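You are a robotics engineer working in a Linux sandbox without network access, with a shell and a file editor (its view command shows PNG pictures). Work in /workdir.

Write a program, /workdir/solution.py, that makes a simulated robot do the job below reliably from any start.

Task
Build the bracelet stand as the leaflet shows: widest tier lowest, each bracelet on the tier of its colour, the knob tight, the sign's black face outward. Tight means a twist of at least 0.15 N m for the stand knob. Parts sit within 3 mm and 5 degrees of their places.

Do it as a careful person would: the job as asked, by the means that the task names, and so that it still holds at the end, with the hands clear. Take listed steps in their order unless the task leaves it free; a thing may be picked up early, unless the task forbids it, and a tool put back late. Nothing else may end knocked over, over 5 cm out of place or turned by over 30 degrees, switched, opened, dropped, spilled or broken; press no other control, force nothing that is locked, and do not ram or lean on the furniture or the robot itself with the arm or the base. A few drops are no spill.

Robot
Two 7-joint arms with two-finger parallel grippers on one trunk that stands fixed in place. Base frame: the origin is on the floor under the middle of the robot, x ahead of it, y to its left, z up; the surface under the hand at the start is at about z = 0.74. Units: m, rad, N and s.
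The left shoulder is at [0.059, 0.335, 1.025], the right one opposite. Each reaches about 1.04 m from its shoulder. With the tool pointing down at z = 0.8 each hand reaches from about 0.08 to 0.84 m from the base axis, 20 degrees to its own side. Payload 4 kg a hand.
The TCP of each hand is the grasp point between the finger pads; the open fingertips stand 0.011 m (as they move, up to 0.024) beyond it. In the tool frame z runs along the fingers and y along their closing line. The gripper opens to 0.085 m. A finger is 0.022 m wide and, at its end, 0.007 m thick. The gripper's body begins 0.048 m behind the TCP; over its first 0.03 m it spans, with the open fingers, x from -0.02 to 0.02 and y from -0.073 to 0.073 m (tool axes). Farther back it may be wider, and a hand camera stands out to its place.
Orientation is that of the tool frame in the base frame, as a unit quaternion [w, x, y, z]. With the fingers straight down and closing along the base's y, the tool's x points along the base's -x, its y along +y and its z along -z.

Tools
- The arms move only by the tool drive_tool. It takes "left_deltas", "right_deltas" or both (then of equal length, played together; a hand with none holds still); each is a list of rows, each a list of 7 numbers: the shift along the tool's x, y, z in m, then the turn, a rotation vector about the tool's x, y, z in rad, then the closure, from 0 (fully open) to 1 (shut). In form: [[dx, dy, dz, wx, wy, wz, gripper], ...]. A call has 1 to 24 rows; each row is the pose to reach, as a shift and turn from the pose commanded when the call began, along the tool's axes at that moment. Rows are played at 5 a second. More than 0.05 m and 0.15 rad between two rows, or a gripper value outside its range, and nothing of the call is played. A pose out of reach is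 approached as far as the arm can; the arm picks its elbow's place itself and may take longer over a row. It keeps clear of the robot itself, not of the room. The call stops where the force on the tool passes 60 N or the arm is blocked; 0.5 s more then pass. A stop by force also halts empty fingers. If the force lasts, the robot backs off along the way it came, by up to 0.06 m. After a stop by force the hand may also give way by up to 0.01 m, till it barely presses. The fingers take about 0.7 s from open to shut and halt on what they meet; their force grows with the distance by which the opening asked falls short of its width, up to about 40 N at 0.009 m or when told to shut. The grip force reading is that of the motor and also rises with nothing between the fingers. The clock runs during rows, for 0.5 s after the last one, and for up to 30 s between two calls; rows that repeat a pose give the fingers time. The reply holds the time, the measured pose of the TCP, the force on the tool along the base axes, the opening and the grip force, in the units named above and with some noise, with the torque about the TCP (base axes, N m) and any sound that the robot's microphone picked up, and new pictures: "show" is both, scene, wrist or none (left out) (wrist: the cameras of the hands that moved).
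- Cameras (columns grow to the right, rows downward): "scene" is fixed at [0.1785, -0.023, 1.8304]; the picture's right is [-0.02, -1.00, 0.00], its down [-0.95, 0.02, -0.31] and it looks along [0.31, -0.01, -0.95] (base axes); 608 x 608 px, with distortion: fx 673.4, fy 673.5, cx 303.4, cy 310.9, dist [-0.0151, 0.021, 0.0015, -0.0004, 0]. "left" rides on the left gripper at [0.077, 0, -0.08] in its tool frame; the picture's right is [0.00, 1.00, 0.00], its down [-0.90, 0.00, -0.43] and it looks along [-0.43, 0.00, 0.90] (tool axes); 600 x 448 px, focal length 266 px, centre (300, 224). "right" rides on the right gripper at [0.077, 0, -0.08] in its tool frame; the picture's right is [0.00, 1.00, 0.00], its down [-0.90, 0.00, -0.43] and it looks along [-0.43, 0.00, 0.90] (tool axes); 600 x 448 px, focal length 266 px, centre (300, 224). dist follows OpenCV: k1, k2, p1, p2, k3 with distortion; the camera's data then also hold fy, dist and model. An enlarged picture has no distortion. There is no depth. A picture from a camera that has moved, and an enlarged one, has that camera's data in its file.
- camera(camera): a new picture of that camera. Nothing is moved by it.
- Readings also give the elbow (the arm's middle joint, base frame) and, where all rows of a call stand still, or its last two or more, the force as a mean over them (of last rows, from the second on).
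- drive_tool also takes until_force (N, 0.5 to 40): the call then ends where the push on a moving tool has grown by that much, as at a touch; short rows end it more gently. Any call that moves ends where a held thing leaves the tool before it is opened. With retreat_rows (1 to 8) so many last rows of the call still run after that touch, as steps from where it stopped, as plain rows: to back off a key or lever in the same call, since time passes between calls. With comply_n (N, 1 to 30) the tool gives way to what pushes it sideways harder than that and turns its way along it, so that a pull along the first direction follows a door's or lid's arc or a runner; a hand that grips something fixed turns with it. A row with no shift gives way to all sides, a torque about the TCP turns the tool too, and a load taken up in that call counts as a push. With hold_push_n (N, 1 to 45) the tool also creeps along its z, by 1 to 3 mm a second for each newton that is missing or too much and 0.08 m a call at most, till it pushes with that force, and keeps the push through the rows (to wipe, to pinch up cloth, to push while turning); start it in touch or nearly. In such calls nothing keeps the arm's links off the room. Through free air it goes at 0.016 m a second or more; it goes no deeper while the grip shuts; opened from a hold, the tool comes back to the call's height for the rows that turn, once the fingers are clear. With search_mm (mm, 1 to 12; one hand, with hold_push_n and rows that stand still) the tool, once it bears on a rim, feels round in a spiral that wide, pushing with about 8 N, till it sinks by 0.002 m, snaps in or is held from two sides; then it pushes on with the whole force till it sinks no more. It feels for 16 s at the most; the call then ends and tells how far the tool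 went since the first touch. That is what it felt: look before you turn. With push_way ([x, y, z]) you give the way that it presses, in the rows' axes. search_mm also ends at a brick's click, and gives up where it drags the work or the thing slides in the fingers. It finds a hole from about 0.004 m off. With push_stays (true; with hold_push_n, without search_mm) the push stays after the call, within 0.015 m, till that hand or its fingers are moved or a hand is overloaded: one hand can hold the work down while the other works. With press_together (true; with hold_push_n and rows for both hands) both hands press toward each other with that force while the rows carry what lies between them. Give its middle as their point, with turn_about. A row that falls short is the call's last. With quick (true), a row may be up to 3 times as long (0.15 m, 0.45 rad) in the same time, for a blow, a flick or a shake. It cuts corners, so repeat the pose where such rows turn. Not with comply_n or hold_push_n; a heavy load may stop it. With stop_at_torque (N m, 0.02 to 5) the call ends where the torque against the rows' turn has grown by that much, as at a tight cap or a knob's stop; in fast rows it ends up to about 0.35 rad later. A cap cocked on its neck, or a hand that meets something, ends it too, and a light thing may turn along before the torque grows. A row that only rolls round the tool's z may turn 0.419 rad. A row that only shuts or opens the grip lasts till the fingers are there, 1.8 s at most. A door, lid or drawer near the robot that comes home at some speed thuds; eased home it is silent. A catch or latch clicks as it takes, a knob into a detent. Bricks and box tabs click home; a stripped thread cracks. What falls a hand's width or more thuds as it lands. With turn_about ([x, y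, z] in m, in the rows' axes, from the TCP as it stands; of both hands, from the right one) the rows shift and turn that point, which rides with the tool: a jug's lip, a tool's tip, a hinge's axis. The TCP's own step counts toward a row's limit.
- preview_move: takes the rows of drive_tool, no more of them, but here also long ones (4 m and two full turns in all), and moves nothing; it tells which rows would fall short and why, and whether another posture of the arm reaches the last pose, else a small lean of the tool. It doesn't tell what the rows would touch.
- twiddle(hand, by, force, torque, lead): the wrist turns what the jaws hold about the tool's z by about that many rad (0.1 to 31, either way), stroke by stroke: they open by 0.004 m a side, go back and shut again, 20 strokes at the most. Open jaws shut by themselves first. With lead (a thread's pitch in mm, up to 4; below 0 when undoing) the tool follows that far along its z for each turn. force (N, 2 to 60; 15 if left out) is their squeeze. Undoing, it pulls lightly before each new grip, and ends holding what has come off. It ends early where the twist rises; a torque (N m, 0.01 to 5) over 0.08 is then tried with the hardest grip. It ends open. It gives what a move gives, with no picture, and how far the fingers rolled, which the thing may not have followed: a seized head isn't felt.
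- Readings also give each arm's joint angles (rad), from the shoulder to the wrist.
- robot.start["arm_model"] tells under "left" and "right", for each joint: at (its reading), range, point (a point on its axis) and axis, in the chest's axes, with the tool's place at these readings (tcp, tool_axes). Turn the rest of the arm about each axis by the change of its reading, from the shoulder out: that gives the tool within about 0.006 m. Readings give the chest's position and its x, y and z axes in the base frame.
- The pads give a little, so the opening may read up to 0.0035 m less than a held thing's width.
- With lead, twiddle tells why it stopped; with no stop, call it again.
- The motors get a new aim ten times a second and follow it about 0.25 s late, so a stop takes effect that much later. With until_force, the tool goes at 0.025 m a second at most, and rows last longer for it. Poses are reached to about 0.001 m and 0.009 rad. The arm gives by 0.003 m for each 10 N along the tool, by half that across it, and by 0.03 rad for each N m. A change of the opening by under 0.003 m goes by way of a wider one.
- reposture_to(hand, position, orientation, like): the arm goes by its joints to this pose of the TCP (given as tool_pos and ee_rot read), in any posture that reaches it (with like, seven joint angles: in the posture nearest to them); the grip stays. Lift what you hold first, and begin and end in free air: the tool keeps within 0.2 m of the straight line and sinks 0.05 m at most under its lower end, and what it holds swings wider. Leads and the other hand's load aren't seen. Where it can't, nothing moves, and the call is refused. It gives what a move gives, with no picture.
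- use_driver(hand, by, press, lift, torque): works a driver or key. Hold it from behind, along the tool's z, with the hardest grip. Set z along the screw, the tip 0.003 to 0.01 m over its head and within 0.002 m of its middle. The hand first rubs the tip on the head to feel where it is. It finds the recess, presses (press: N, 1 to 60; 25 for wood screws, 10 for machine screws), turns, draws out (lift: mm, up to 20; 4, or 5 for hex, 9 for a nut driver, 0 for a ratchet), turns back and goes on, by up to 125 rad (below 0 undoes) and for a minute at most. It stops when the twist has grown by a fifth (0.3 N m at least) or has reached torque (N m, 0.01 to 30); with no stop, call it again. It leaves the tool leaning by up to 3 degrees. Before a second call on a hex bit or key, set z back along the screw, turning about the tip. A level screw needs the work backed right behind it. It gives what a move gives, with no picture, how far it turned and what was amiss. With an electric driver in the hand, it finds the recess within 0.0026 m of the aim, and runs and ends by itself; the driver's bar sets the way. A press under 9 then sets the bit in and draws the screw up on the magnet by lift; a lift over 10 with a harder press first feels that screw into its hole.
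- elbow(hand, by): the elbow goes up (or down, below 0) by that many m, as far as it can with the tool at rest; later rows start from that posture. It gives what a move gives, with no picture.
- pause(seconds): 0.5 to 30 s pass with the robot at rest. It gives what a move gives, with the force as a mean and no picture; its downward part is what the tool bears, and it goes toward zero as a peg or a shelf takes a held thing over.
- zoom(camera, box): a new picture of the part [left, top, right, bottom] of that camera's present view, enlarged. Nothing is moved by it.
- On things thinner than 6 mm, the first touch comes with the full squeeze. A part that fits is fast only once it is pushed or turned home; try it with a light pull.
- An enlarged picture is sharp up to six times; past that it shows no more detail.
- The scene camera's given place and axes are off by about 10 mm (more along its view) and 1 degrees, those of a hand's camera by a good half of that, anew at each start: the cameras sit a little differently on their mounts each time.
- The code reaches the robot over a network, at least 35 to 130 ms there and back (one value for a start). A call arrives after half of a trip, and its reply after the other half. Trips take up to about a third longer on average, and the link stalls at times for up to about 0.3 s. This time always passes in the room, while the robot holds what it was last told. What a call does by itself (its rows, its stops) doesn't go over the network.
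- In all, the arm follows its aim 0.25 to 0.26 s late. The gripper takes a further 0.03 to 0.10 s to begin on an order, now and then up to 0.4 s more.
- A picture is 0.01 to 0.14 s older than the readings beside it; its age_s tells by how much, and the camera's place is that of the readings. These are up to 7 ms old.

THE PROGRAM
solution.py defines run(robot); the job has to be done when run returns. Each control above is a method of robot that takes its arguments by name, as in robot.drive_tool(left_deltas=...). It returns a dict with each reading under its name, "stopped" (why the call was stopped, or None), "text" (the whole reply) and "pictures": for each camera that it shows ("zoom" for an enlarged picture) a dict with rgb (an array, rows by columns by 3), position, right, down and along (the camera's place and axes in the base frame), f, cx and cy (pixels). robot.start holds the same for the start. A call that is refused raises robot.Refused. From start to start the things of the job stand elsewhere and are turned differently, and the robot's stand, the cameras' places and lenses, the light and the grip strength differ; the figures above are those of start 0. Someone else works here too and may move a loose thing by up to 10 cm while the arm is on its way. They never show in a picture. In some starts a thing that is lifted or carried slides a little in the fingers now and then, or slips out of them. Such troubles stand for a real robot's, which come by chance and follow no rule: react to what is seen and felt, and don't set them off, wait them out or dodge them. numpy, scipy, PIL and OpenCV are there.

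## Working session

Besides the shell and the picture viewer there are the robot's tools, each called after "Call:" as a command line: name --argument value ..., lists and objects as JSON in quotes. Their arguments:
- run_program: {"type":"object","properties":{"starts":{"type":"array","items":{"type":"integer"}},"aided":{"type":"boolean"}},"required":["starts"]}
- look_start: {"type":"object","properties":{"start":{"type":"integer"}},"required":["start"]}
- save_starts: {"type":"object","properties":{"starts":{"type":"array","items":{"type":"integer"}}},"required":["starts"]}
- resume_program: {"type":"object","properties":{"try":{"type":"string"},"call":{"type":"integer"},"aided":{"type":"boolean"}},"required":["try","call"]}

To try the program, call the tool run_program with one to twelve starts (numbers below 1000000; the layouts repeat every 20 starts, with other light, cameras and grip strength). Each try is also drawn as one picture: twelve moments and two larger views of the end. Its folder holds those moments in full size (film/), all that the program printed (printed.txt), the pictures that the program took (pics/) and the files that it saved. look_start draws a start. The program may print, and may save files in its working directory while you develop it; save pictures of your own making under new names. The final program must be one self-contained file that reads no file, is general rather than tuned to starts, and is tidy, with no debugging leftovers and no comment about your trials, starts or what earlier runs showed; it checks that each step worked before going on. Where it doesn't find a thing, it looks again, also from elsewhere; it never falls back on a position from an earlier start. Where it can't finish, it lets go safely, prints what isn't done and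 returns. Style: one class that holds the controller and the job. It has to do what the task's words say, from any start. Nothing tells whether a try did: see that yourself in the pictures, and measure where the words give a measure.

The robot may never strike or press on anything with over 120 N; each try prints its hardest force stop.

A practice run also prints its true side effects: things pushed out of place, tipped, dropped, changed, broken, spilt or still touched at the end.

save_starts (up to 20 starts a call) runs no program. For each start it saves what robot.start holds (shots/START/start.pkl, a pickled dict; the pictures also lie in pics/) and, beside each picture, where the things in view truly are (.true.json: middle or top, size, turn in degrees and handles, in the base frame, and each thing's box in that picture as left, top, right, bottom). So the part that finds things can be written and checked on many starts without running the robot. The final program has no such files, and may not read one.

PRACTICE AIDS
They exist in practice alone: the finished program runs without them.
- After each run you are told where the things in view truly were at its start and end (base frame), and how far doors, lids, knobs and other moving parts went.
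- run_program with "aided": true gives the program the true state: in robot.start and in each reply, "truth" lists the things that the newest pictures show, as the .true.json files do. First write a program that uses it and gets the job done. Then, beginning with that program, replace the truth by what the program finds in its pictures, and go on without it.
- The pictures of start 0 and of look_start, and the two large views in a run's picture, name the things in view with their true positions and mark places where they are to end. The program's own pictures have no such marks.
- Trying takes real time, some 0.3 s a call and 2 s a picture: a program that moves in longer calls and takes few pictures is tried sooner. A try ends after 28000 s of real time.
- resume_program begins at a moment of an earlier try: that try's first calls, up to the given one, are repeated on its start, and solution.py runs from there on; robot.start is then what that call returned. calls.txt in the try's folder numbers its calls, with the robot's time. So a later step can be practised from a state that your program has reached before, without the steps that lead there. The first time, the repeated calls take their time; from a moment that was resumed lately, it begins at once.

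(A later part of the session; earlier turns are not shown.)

Call:
run_program --starts '[100,101,102,103,104,106,107,110,114,115,116,117]' --aided true

```text
start 100: the program ran to its end; ended at 1357 s after 675 calls; force stops 0; side effects: none; picture: runs/018_start100/film.png
truly, at the start (base frame, m): stand base middle [0.456, -0.063, 0.757], turned -90.0 degrees; purple tier middle [0.427, 0.258, 0.761], turned -149.0 degrees; purple sample bracelet middle [0.59, -0.344, 0.749], turned 104.0 degrees; teal tier middle [0.523, -0.196, 0.761], turned -87.0 degrees; teal sample bracelet middle [0.409, 0.106, 0.749], turned -145.0 degrees; yellow tier middle [0.548, 0.1, 0.761], turned -74.0 degrees; yellow sample bracelet middle [0.399, -0.197, 0.749], turned 77.0 degrees; pink tier middle [0.392, -0.352, 0.761], turned -80.0 degrees; pink sample bracelet middle [0.677, 0.139, 0.749], turned -132.0 degrees; white tier middle [0.75, 0.271, 0.771], turned 135.0 degrees; white sample bracelet middle [0.808, -0.344, 0.749], turned 17.0 degrees; top disc middle [0.654, -0.228, 0.749], turned 97.0 degrees; size sign middle [0.658, 0.025, 0.77], turned -90.0 degrees; stand knob middle [0.606, -0.078, 0.75], turned 65.0 degrees; red buckle socket middle [0.621, -0.523, 0.746], turned -175.0 degrees; thumb nut middle [0.713, -0.53, 0.747], turned -90.0 degrees
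truly, at the end (base frame, m): stand base middle [0.456, -0.063, 0.757], turned -90.0 degrees; purple tier middle [0.475, -0.063, 0.785], turned 178.0 degrees; teal tier middle [0.475, -0.063, 0.818], turned -91.0 degrees; yellow tier middle [0.475, -0.063, 0.851], turned -91.0 degrees; yellow sample bracelet middle [0.477, -0.064, 0.848], turned -6.0 degrees; pink tier middle [0.475, -0.063, 0.884], turned -91.0 degrees; pink sample bracelet middle [0.477, -0.064, 0.881], turned -7.0 degrees; white tier middle [0.475, -0.063, 0.927], turned 89.0 degrees; white sample bracelet middle [0.477, -0.063, 0.914], turned -12.0 degrees; top disc middle [0.475, -0.062, 0.938], turned 119.0 degrees; size sign middle [0.658, 0.026, 0.77], turned -90.0 degrees; stand knob middle [0.475, -0.063, 0.957], turned 52.0 degrees
sign: the stand isn't where it was
sign: the stand isn't where it was
sign: the stand isn't where it was
sign: the stand isn't where it was
sign: the stand isn't where it was
Stopped: gave up on the sign. Not done: sign

start 101: the program ran to its end; ended at 1100 s after 500 calls; force stops 0; side effects: none; picture: runs/018_start101/film.png
truly, at the start (base frame, m): stand base middle [0.454, 0.007, 0.757], turned -93.0 degrees; purple tier middle [0.358, 0.346, 0.761], turned 90.0 degrees; purple sample bracelet middle [0.481, -0.275, 0.749], turned 123.0 degrees; teal tier middle [0.461, -0.138, 0.761], turned -77.0 degrees; teal sample bracelet middle [0.326, 0.178, 0.749], turned -16.0 degrees; yellow tier middle [0.486, 0.167, 0.761], turned 154.0 degrees; yellow sample bracelet middle [0.272, -0.018, 0.749], turned 170.0 degrees; pink tier middle [0.347, -0.298, 0.761], turned -104.0 degrees; pink sample bracelet middle [0.531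, 0.301, 0.749], turned 115.0 degrees; white tier middle [0.642, 0.3, 0.771], turned -92.0 degrees; white sample bracelet middle [0.618, -0.226, 0.749], turned 18.0 degrees; top disc middle [0.631, -0.092, 0.749], turned -122.0 degrees; size sign middle [0.608, 0.075, 0.77], turned -90.0 degrees; stand knob middle [0.619, 0.213, 0.75], turned -159.0 degrees
truly, at the end (base frame, m): stand base middle [0.454, 0.007, 0.757], turned -93.0 degrees; purple tier middle [0.473, 0.006, 0.785], turned 84.0 degrees; purple sample bracelet middle [0.473, 0.005, 0.782], turned -7.0 degrees; teal tier middle [0.473, 0.006, 0.818], turned -95.0 degrees; teal sample bracelet middle [0.475, 0.006, 0.815], turned -5.0 degrees; yellow tier middle [0.472, 0.006, 0.851], turned 175.0 degrees; yellow sample bracelet middle [0.475, 0.006, 0.848], turned -7.0 degrees; pink tier middle [0.472, 0.007, 0.884], turned -95.0 degrees; pink sample bracelet middle [0.475, 0.006, 0.881], turned -4.0 degrees; white tier middle [0.472, 0.007, 0.927], turned -95.0 degrees; white sample bracelet middle [0.476, 0.007, 0.914], turned -6.0 degrees; top disc middle [0.472, 0.007, 0.938], turned -108.0 degrees; size sign middle [0.39, 0.012, 0.778], turned -93.0 degrees; stand knob middle [0.472, 0.007, 0.957], turned 162.0 degrees; red buckle socket middle [0.571, -0.473, 0.746], turned -175.0 degrees
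sign: the stand isn't where it was
The stand is built.

start 102: the program ran to its end; ended at 1316 s after 633 calls; force stops 0; side effects: none; picture: runs/018_start102/film.png
truly, at the start (base frame, m): stand base middle [0.435, 0.057, 0.757], turned -96.0 degrees; purple tier middle [0.287, 0.358, 0.761], turned -107.0 degrees; purple sample bracelet middle [0.396, -0.227, 0.749], turned 118.0 degrees; teal tier middle [0.454, -0.082, 0.761], turned -86.0 degrees; teal sample bracelet middle [0.303, 0.208, 0.749], turned 126.0 degrees; yellow tier middle [0.443, 0.246, 0.761], turned 1.0 degrees; yellow sample bracelet middle [0.255, -0.043, 0.749], turned 16.0 degrees; pink tier middle [0.225, -0.196, 0.761], turned -158.0 degrees; pink sample bracelet middle [0.454, 0.375, 0.749], turned 151.0 degrees; white tier middle [0.556, 0.256, 0.771], turned 174.0 degrees; white sample bracelet middle [0.52, -0.251, 0.749], turned -158.0 degrees; top disc middle [0.583, -0.054, 0.749], turned 100.0 degrees; size sign middle [0.558, 0.125, 0.77], turned -90.0 degrees; stand knob middle [0.272, 0.045, 0.75], turned 35.0 degrees; bracelet stand leaflet middle [0.789, 0.111, 0.873], turned -80.0 degrees; red buckle socket middle [0.521, -0.423, 0.746], turned -175.0 degrees
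truly, at the end (base frame, m): stand base middle [0.435, 0.057, 0.757], turned -96.0 degrees; purple tier middle [0.454, 0.055, 0.785], turned -98.0 degrees; purple sample bracelet middle [0.455, 0.055, 0.782], turned -11.0 degrees; teal tier middle [0.454, 0.055, 0.818], turned -98.0 degrees; teal sample bracelet middle [0.455, 0.056, 0.815], turned -8.0 degrees; yellow tier middle [0.453, 0.055, 0.851], turned -8.0 degrees; yellow sample bracelet middle [0.455, 0.055, 0.848], turned -9.0 degrees; pink tier middle [0.453, 0.055, 0.884], turned -98.0 degrees; pink sample bracelet middle [0.457, 0.054, 0.881], turned -9.0 degrees; white tier middle [0.453, 0.055, 0.927], turned 172.0 degrees; top disc middle [0.452, 0.055, 0.938], turned 92.0 degrees; size sign middle [0.599, 0.101, 0.751], turned -66.0 degrees; stand knob middle [0.453, 0.055, 0.957], turned -8.0 degrees; red buckle socket middle [0.521, -0.423, 0.746], turned -175.0 degrees; cuff loom bed middle [0.555, -0.7, 0.761], turned -90.0 degrees; long post middle [0.621, -0.515, 0.77], turned -95.0 degrees
yellow tier: it slipped out of the fingers
yellow tier: it doesn't sit in the fingers as it should
yellow tier: it slipped out of the fingers
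sign: the stand isn't where it was
sign: it slipped out of the fingers
sign: the fingers didn't close on it
sign: the fingers didn't close on it
sign: it has been moved
Stopped: gave up on the sign. Not done: sign

start 103: the program ran to its end; ended at 1006 s after 462 calls; force stops 0; side effects: none; picture: runs/018_start103/film.png
truly, at the start (base frame, m): stand base middle [0.53, -0.089, 0.757], turned -96.0 degrees; purple tier middle [0.493, 0.211, 0.761], turned 40.0 degrees; purple sample bracelet middle [0.536, -0.401, 0.749], turned 69.0 degrees; teal tier middle [0.538, -0.261, 0.761], turned -84.0 degrees; teal sample bracelet middle [0.346, -0.044, 0.749], turned 3.0 degrees; yellow tier middle [0.516, 0.062, 0.761], turned 100.0 degrees; yellow sample bracelet middle [0.392, -0.287, 0.749], turned -134.0 degrees; pink tier middle [0.379, -0.465, 0.761], turned 86.0 degrees; pink sample bracelet middle [0.34, 0.102, 0.749], turned 159.0 degrees; white tier middle [0.67, 0.153, 0.771], turned 54.0 degrees; white sample bracelet middle [0.76, -0.451, 0.749], turned 10.0 degrees; top disc middle [0.668, -0.271, 0.749], turned 92.0 degrees; size sign middle [0.658, -0.025, 0.77], turned -90.0 degrees; stand knob middle [0.379, -0.133, 0.75], turned -40.0 degrees; red buckle socket middle [0.621, -0.573, 0.746], turned -175.0 degrees; bracelet stand leaflet middle [0.845, -0.134, 0.873], turned -90.0 degrees
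truly, at the end (base frame, m): stand base middle [0.53, -0.089, 0.757], turned -96.0 degrees; purple tier middle [0.549, -0.091, 0.785], turned 82.0 degrees; purple sample bracelet middle [0.55, -0.093, 0.782], turned -12.0 degrees; teal tier middle [0.549, -0.091, 0.818], turned -98.0 degrees; teal sample bracelet middle [0.552, -0.091, 0.815], turned -11.0 degrees; yellow tier middle [0.55, -0.091, 0.851], turned 82.0 degrees; yellow sample bracelet middle [0.552, -0.092, 0.848], turned -13.0 degrees; pink tier middle [0.55, -0.091, 0.884], turned 82.0 degrees; pink sample bracelet middle [0.551, -0.092, 0.881], turned -14.0 degrees; white tier middle [0.55, -0.091, 0.927], turned 82.0 degrees; top disc middle [0.55, -0.09, 0.938], turned 106.0 degrees; size sign middle [0.467, -0.081, 0.778], turned -96.0 degrees; stand knob middle [0.55, -0.091, 0.957], turned -93.0 degrees
The stand is built.

start 104: the program ran to its end; ended at 1114 s after 488 calls; force stops 0; side effects: none; picture: runs/018_start104/film.png
truly, at the start (base frame, m): stand base middle [0.413, -0.097, 0.757], turned 90.0 degrees; purple tier middle [0.298, 0.22, 0.761], turned 0.0 degrees; purple sample bracelet middle [0.424, -0.482, 0.749], turned 175.0 degrees; teal tier middle [0.44, -0.3, 0.761], turned -1.0 degrees; teal sample bracelet middle [0.269, -0.127, 0.749], turned 73.0 degrees; yellow tier middle [0.366, 0.042, 0.761], turned -71.0 degrees; yellow sample bracelet middle [0.294, -0.299, 0.749], turned 94.0 degrees; pink tier middle [0.286, -0.442, 0.761], turned -157.0 degrees; pink sample bracelet middle [0.411, 0.201, 0.749], turned 85.0 degrees; white tier middle [0.575, 0.183, 0.771], turned 67.0 degrees; white sample bracelet middle [0.544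, -0.435, 0.749], turned -153.0 degrees; top disc middle [0.575, -0.321, 0.749], turned 15.0 degrees; size sign middle [0.558, -0.025, 0.77], turned -90.0 degrees; stand knob middle [0.496, -0.213, 0.75], turned 6.0 degrees; bracelet stand leaflet middle [0.787, -0.185, 0.873], turned -83.0 degrees; red buckle socket middle [0.521, -0.573, 0.746], turned -175.0 degrees
truly, at the end (base frame, m): stand base middle [0.413, -0.097, 0.757], turned 90.0 degrees; purple tier middle [0.394, -0.097, 0.785], turned -3.0 degrees; purple sample bracelet middle [0.391, -0.096, 0.782], turned 176.0 degrees; teal tier middle [0.394, -0.097, 0.818], turned -1.0 degrees; teal sample bracelet middle [0.392, -0.098, 0.815], turned 178.0 degrees; yellow tier middle [0.394, -0.097, 0.851], turned -93.0 degrees; yellow sample bracelet middle [0.391, -0.097, 0.848], turned 176.0 degrees; pink tier middle [0.394, -0.097, 0.884], turned -92.0 degrees; pink sample bracelet middle [0.391, -0.096, 0.881], turned 172.0 degrees; white tier middle [0.394, -0.097, 0.927], turned 88.0 degrees; white sample bracelet middle [0.391, -0.097, 0.914], turned 172.0 degrees; top disc middle [0.394, -0.096, 0.938], turned 39.0 degrees; size sign middle [0.477, -0.097, 0.778], turned 90.0 degrees; stand knob middle [0.394, -0.097, 0.957], turned -7.0 degrees; red buckle socket middle [0.521, -0.573, 0.746], turned -175.0 degrees
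The stand is built.

start 106: the program ran to its end; ended at 1559 s after 791 calls; force stops 0; side effects: none; picture: runs/018_start106/film.png
truly, at the start (base frame, m): stand base middle [0.318, 0.046, 0.757], turned 94.0 degrees; purple tier middle [0.291, 0.347, 0.761], turned -86.0 degrees; purple sample bracelet middle [0.418, -0.242, 0.749], turned 123.0 degrees; teal tier middle [0.44, -0.091, 0.761], turned -90.0 degrees; teal sample bracelet middle [0.303, 0.199, 0.749], turned 1.0 degrees; yellow tier middle [0.446, 0.232, 0.761], turned -63.0 degrees; yellow sample bracelet middle [0.275, -0.123, 0.749], turned -128.0 degrees; pink tier middle [0.247, -0.316, 0.761], turned -127.0 degrees; pink sample bracelet middle [0.437, 0.38, 0.749], turned 116.0 degrees; white tier middle [0.584, 0.338, 0.771], turned 120.0 degrees; white sample bracelet middle [0.634, -0.253, 0.749], turned -3.0 degrees; top disc middle [0.556, 0.013, 0.749], turned 83.0 degrees; size sign middle [0.558, 0.125, 0.77], turned -90.0 degrees; stand knob middle [0.571, -0.179, 0.75], turned 114.0 degrees; bracelet stand leaflet middle [0.782, 0.143, 0.873], turned -85.0 degrees; red buckle socket middle [0.521, -0.423, 0.746], turned -175.0 degrees
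truly, at the end (base frame, m): stand base middle [0.318, 0.046, 0.757], turned 94.0 degrees; purple tier middle [0.299, 0.045, 0.785], turned -88.0 degrees; teal tier middle [0.299, 0.045, 0.818], turned -87.0 degrees; yellow tier middle [0.299, 0.045, 0.851], turned -87.0 degrees; yellow sample bracelet middle [0.295, 0.046, 0.848], turned -178.0 degrees; pink tier middle [0.299, 0.045, 0.884], turned -87.0 degrees; pink sample bracelet middle [0.298, 0.044, 0.881], turned -177.0 degrees; white tier middle [0.3, 0.046, 0.927], turned 93.0 degrees; white sample bracelet middle [0.297, 0.045, 0.914], turned -178.0 degrees; top disc middle [0.299, 0.046, 0.938], turned 54.0 degrees; size sign middle [0.562, 0.108, 0.78], turned -94.0 degrees; stand knob middle [0.3, 0.046, 0.957], turned 124.0 degrees; red buckle socket middle [0.521, -0.423, 0.746], turned -175.0 degrees; cuff loom bed middle [0.554, -0.7, 0.761], turned -90.0 degrees; long post middle [0.62, -0.515, 0.77], turned -95.0 degrees
yellow tier: it slipped out of the fingers
yellow tier: it slipped out of the fingers
sign: the stand isn't where it was
sign: it has been moved
sign: the stand isn't where it was
sign: the stand isn't where it was
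sign: the stand isn't where it was
Stopped: gave up on the sign. Not done: sign

start 107: the program ran to its end; ended at 1143 s after 486 calls; force stops 0; side effects: none; picture: runs/018_start107/film.png
truly, at the start (base frame, m): stand base middle [0.394, -0.1, 0.757], turned -90.0 degrees; purple tier middle [0.352, 0.186, 0.761], turned 104.0 degrees; purple sample bracelet middle [0.427, -0.402, 0.749], turned 72.0 degrees; teal tier middle [0.458, -0.238, 0.761], turned -94.0 degrees; teal sample bracelet middle [0.225, -0.105, 0.749], turned -13.0 degrees; yellow tier middle [0.443, 0.038, 0.761], turned 109.0 degrees; yellow sample bracelet middle [0.324, -0.235, 0.749], turned -155.0 degrees; pink tier middle [0.277, -0.436, 0.761], turned 173.0 degrees; pink sample bracelet middle [0.309, 0.031, 0.749], turned -7.0 degrees; white tier middle [0.546, 0.21, 0.771], turned -125.0 degrees; white sample bracelet middle [0.61, -0.393, 0.749], turned -118.0 degrees; top disc middle [0.597, -0.258, 0.749], turned 92.0 degrees; size sign middle [0.558, -0.025, 0.77], turned -90.0 degrees; stand knob middle [0.533, -0.13, 0.75], turned 8.0 degrees; bracelet stand leaflet middle [0.79, -0.091, 0.873], turned -102.0 degrees; red buckle socket middle [0.521, -0.573, 0.746], turned -175.0 degrees
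truly, at the end (base frame, m): stand base middle [0.394, -0.1, 0.757], turned -90.0 degrees; purple tier middle [0.413, -0.1, 0.785], turned 88.0 degrees; purple sample bracelet middle [0.415, -0.1, 0.782], turned -6.0 degrees; teal tier middle [0.413, -0.1, 0.818], turned -92.0 degrees; teal sample bracelet middle [0.414, -0.1, 0.815], turned -5.0 degrees; yellow tier middle [0.413, -0.099, 0.851], turned 88.0 degrees; yellow sample bracelet middle [0.414, -0.099, 0.848], turned -2.0 degrees; pink tier middle [0.412, -0.099, 0.884], turned 178.0 degrees; pink sample bracelet middle [0.415, -0.1, 0.881], turned -7.0 degrees; white tier middle [0.413, -0.099, 0.927], turned 179.0 degrees; top disc middle [0.412, -0.099, 0.938], turned 114.0 degrees; size sign middle [0.33, -0.099, 0.778], turned -90.0 degrees; stand knob middle [0.413, -0.099, 0.957], turned -3.0 degrees; red buckle socket middle [0.521, -0.573, 0.746], turned -175.0 degrees
left camera: its views of the tiers disagree
The stand is built.

start 110: the program ran to its end; ended at 1048 s after 485 calls; force stops 0; side effects: none; picture: runs/018_start110/film.png
truly, at the start (base frame, m): stand base middle [0.494, 0.0, 0.757], turned -90.0 degrees; purple tier middle [0.403, 0.302, 0.761], turned 50.0 degrees; purple sample bracelet middle [0.541, -0.288, 0.749], turned 131.0 degrees; teal tier middle [0.526, -0.148, 0.761], turned -91.0 degrees; teal sample bracelet middle [0.422, 0.162, 0.749], turned 89.0 degrees; yellow tier middle [0.553, 0.171, 0.761], turned -86.0 degrees; yellow sample bracelet middle [0.344, -0.171, 0.749], turned -21.0 degrees; pink tier middle [0.391, -0.391, 0.761], turned 93.0 degrees; pink sample bracelet middle [0.554, 0.307, 0.749], turned 53.0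 degrees; white tier middle [0.683, 0.252, 0.771], turned 116.0 degrees; white sample bracelet middle [0.678, -0.291, 0.749], turned 118.0 degrees; top disc middle [0.674, -0.089, 0.749], turned 67.0 degrees; size sign middle [0.658, 0.075, 0.77], turned -90.0 degrees; stand knob middle [0.359, -0.034, 0.75], turned -5.0 degrees
truly, at the end (base frame, m): stand base middle [0.494, 0.0, 0.757], turned -90.0 degrees; purple tier middle [0.513, 0.0, 0.785], turned -2.0 degrees; purple sample bracelet middle [0.514, -0.001, 0.782], turned -4.0 degrees; teal tier middle [0.513, 0.0, 0.818], turned -92.0 degrees; teal sample bracelet middle [0.516, 0.0, 0.815], turned -3.0 degrees; yellow tier middle [0.513, 0.0, 0.851], turned -92.0 degrees; yellow sample bracelet middle [0.517, -0.001, 0.848], turned -8.0 degrees; pink tier middle [0.513, 0.0, 0.884], turned 89.0 degrees; pink sample bracelet middle [0.514, -0.001, 0.881], turned -10.0 degrees; white tier middle [0.513, 0.0, 0.927], turned 89.0 degrees; white sample bracelet middle [0.514, 0.0, 0.914], turned -12.0 degrees; top disc middle [0.513, 0.0, 0.938], turned 73.0 degrees; size sign middle [0.43, 0.001, 0.778], turned -90.0 degrees; stand knob middle [0.513, 0.0, 0.957], turned -77.0 degrees
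The stand is built.

start 114: the program ran to its end; ended at 1156 s after 556 calls; force stops 0; side effects: none; picture: runs/018_start114/film.png
truly, at the start (base frame, m): stand base middle [0.508, -0.099, 0.757], turned -94.0 degrees; purple tier middle [0.381, 0.271, 0.761], turned -139.0 degrees; purple sample bracelet middle [0.509, -0.419, 0.749], turned 128.0 degrees; teal tier middle [0.536, -0.248, 0.761], turned -85.0 degrees; teal sample bracelet middle [0.43, 0.069, 0.749], turned 120.0 degrees; yellow tier middle [0.562, 0.042, 0.761], turned -76.0 degrees; yellow sample bracelet middle [0.401, -0.246, 0.749], turned -131.0 degrees; pink tier middle [0.376, -0.387, 0.761], turned -106.0 degrees; pink sample bracelet middle [0.53, 0.231, 0.749], turned 94.0 degrees; white tier middle [0.797, 0.134, 0.771], turned 175.0 degrees; white sample bracelet middle [0.646, -0.427, 0.749], turned -37.0 degrees; top disc middle [0.662, -0.145, 0.749], turned -105.0 degrees; size sign middle [0.658, -0.025, 0.77], turned -90.0 degrees; stand knob middle [0.38, -0.085, 0.75], turned 115.0 degrees; bracelet stand leaflet middle [0.849, -0.176, 0.873], turned -83.0 degrees
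truly, at the end (base frame, m): stand base middle [0.508, -0.099, 0.757], turned -94.0 degrees; purple tier middle [0.527, -0.1, 0.785], turned 174.0 degrees; purple sample bracelet middle [0.528, -0.101, 0.782], turned -7.0 degrees; teal tier middle [0.527, -0.1, 0.818], turned -96.0 degrees; teal sample bracelet middle [0.529, -0.099, 0.815], turned -10.0 degrees; yellow tier middle [0.527, -0.1, 0.851], turned -95.0 degrees; yellow sample bracelet middle [0.529, -0.101, 0.848], turned -9.0 degrees; pink tier middle [0.527, -0.1, 0.884], turned -95.0 degrees; pink sample bracelet middle [0.528, -0.101, 0.881], turned -14.0 degrees; white tier middle [0.527, -0.1, 0.927], turned 175.0 degrees; top disc middle [0.528, -0.099, 0.938], turned -93.0 degrees; size sign middle [0.444, -0.094, 0.778], turned -94.0 degrees; stand knob middle [0.527, -0.1, 0.957], turned 69.0 degrees
yellow tier: the stand isn't where it was
The stand is built.

start 115: the program ran to its end; ended at 1292 s after 615 calls; force stops 0; side effects: none; picture: runs/018_start115/film.png
truly, at the start (base frame, m): stand base middle [0.485, -0.051, 0.757], turned -92.0 degrees; purple tier middle [0.351, 0.232, 0.761], turned -77.0 degrees; purple sample bracelet middle [0.485, -0.33, 0.749], turned 136.0 degrees; teal tier middle [0.495, -0.193, 0.761], turned -84.0 degrees; teal sample bracelet middle [0.367, 0.08, 0.749], turned -15.0 degrees; yellow tier middle [0.498, 0.104, 0.761], turned -87.0 degrees; yellow sample bracelet middle [0.328, -0.234, 0.749], turned -106.0 degrees; pink tier middle [0.324, -0.369, 0.761], turned -43.0 degrees; pink sample bracelet middle [0.507, 0.24, 0.749], turned -92.0 degrees; white tier middle [0.653, 0.24, 0.771], turned 166.0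 degrees; white sample bracelet middle [0.636, -0.434, 0.749], turned -47.0 degrees; top disc middle [0.655, -0.236, 0.749], turned -124.0 degrees; size sign middle [0.608, 0.025, 0.77], turned -90.0 degrees; stand knob middle [0.295, -0.079, 0.75], turned -36.0 degrees; bracelet stand leaflet middle [0.836, -0.02, 0.873], turned -90.0 degrees; red buckle socket middle [0.571, -0.523, 0.746], turned -175.0 degrees
truly, at the end (base frame, m): stand base middle [0.485, -0.051, 0.757], turned -92.0 degrees; purple tier middle [0.504, -0.052, 0.785], turned -94.0 degrees; purple sample bracelet middle [0.505, -0.051, 0.782], turned -4.0 degrees; teal tier middle [0.504, -0.052, 0.818], turned -94.0 degrees; teal sample bracelet middle [0.506, -0.052, 0.815], turned -5.0 degrees; yellow tier middle [0.504, -0.052, 0.851], turned -93.0 degrees; yellow sample bracelet middle [0.506, -0.052, 0.848], turned -4.0 degrees; pink tier middle [0.504, -0.051, 0.884], turned -3.0 degrees; pink sample bracelet middle [0.506, -0.052, 0.881], turned -8.0 degrees; white tier middle [0.504, -0.051, 0.927], turned 177.0 degrees; white sample bracelet middle [0.507, -0.052, 0.914], turned -8.0 degrees; top disc middle [0.504, -0.051, 0.938], turned -110.0 degrees; size sign middle [0.421, -0.049, 0.778], turned -92.0 degrees; stand knob middle [0.504, -0.051, 0.957], turned -95.0 degrees; red buckle socket middle [0.571, -0.523, 0.746], turned -175.0 degrees
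sign: the stand isn't where it was
sign: the stand isn't where it was
sign: the stand isn't where it was
sign: the stand isn't where it was
The stand is built.

start 116: the program ran to its end; ended at 764 s after 335 calls; force stops 0; side effects: none; picture: runs/018_start116/film.png
truly, at the start (base frame, m): stand base middle [0.431, 0.041, 0.757], turned -90.0 degrees; purple tier middle [0.285, 0.351, 0.761], turned 175.0 degrees; purple sample bracelet middle [0.433, -0.228, 0.749], turned 107.0 degrees; teal tier middle [0.422, -0.095, 0.761], turned -80.0 degrees; teal sample bracelet middle [0.29, 0.204, 0.749], turned -20.0 degrees; yellow tier middle [0.449, 0.22, 0.761], turned -72.0 degrees; yellow sample bracelet middle [0.26, 0.007, 0.749], turned 81.0 degrees; pink tier middle [0.281, -0.223, 0.761], turned 32.0 degrees; pink sample bracelet middle [0.484, 0.375, 0.749], turned 105.0 degrees; white tier middle [0.643, 0.313, 0.771], turned -66.0 degrees; white sample bracelet middle [0.649, -0.333, 0.749], turned -127.0 degrees; top disc middle [0.56, -0.169, 0.749], turned 82.0 degrees; size sign middle [0.558, 0.125, 0.77], turned -90.0 degrees; stand knob middle [0.314, -0.12, 0.75], turned -51.0 degrees; bracelet stand leaflet middle [0.78, -0.035, 0.873], turned -92.0 degrees
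truly, at the end (base frame, m): stand base middle [0.431, 0.041, 0.757], turned -90.0 degrees; purple tier middle [0.281, 0.357, 0.761], turned -176.0 degrees; purple sample bracelet middle [0.433, -0.228, 0.749], turned 107.0 degrees; teal tier middle [0.422, -0.095, 0.761], turned -80.0 degrees; teal sample bracelet middle [0.29, 0.204, 0.749], turned -20.0 degrees; yellow tier middle [0.454, 0.249, 0.761], turned -83.0 degrees; yellow sample bracelet middle [0.26, 0.007, 0.749], turned 81.0 degrees; pink tier middle [0.281, -0.223, 0.761], turned 32.0 degrees; pink sample bracelet middle [0.484, 0.375, 0.749], turned 105.0 degrees; white tier middle [0.643, 0.313, 0.771], turned -66.0 degrees; white sample bracelet middle [0.649, -0.333, 0.749], turned -127.0 degrees; top disc middle [0.56, -0.169, 0.749], turned 82.0 degrees; size sign middle [0.558, 0.125, 0.77], turned -90.0 degrees; stand knob middle [0.314, -0.12, 0.75], turned -51.0 degrees; red buckle socket middle [0.521, -0.423, 0.746], turned -175.0 degrees; cuff loom bed middle [0.554, -0.7, 0.761], turned -90.0 degrees
purple tier: it won't go into its place
purple tier: the stand isn't where it was
purple tier: it won't go into its place
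purple tier: the stand isn't where it was
purple tier: it won't go into its place
Stopped: gave up on the purple tier. Not done: purple tier, purple bracelet, teal tier, teal bracelet, yellow tier, yellow bracelet, pink tier, pink bracelet, white tier, white bracelet, top disc, knob, sign

start 117: the program ran to its end; ended at 1271 s after 587 calls; force stops 0; side effects: none; picture: runs/018_start117/film.png
truly, at the start (base frame, m): stand base middle [0.513, -0.051, 0.757], turned -84.0 degrees; purple tier middle [0.355, 0.19, 0.761], turned 127.0 degrees; purple sample bracelet middle [0.525, -0.376, 0.749], turned -94.0 degrees; teal tier middle [0.487, -0.246, 0.761], turned -75.0 degrees; teal sample bracelet middle [0.348, 0.039, 0.749], turned 47.0 degrees; yellow tier middle [0.519, 0.107, 0.761], turned -126.0 degrees; yellow sample bracelet middle [0.362, -0.202, 0.749], turned -79.0 degrees; pink tier middle [0.387, -0.43, 0.761], turned 157.0 degrees; pink sample bracelet middle [0.558, 0.258, 0.749], turned -70.0 degrees; white tier middle [0.698, 0.255, 0.771], turned -175.0 degrees; white sample bracelet middle [0.695, -0.385, 0.749], turned 167.0 degrees; top disc middle [0.674, -0.2, 0.749], turned 95.0 degrees; size sign middle [0.658, 0.025, 0.77], turned -90.0 degrees; stand knob middle [0.653, -0.282, 0.75], turned 144.0 degrees; red buckle socket middle [0.621, -0.523, 0.746], turned -175.0 degrees; thumb nut middle [0.713, -0.53, 0.747], turned -90.0 degrees
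truly, at the end (base frame, m): stand base middle [0.513, -0.051, 0.757], turned -84.0 degrees; purple tier middle [0.532, -0.049, 0.785], turned 94.0 degrees; teal tier middle [0.532, -0.05, 0.818], turned -86.0 degrees; yellow tier middle [0.532, -0.05, 0.851], turned -85.0 degrees; yellow sample bracelet middle [0.535, -0.05, 0.848], turned 6.0 degrees; pink tier middle [0.532, -0.05, 0.884], turned -175.0 degrees; pink sample bracelet middle [0.534, -0.051, 0.881], turned 3.0 degrees; white tier middle [0.531, -0.05, 0.927], turned -175.0 degrees; white sample bracelet middle [0.534, -0.05, 0.914], turned 3.0 degrees; top disc middle [0.531, -0.05, 0.938], turned 108.0 degrees; size sign middle [0.658, 0.025, 0.77], turned -90.0 degrees; stand knob middle [0.531, -0.05, 0.957], turned 148.0 degrees
sign: the stand isn't where it was
sign: the stand isn't where it was
sign: the stand isn't where it was
sign: the stand isn't where it was
sign: the stand isn't where it was
Stopped: gave up on the sign. Not done: sign
```

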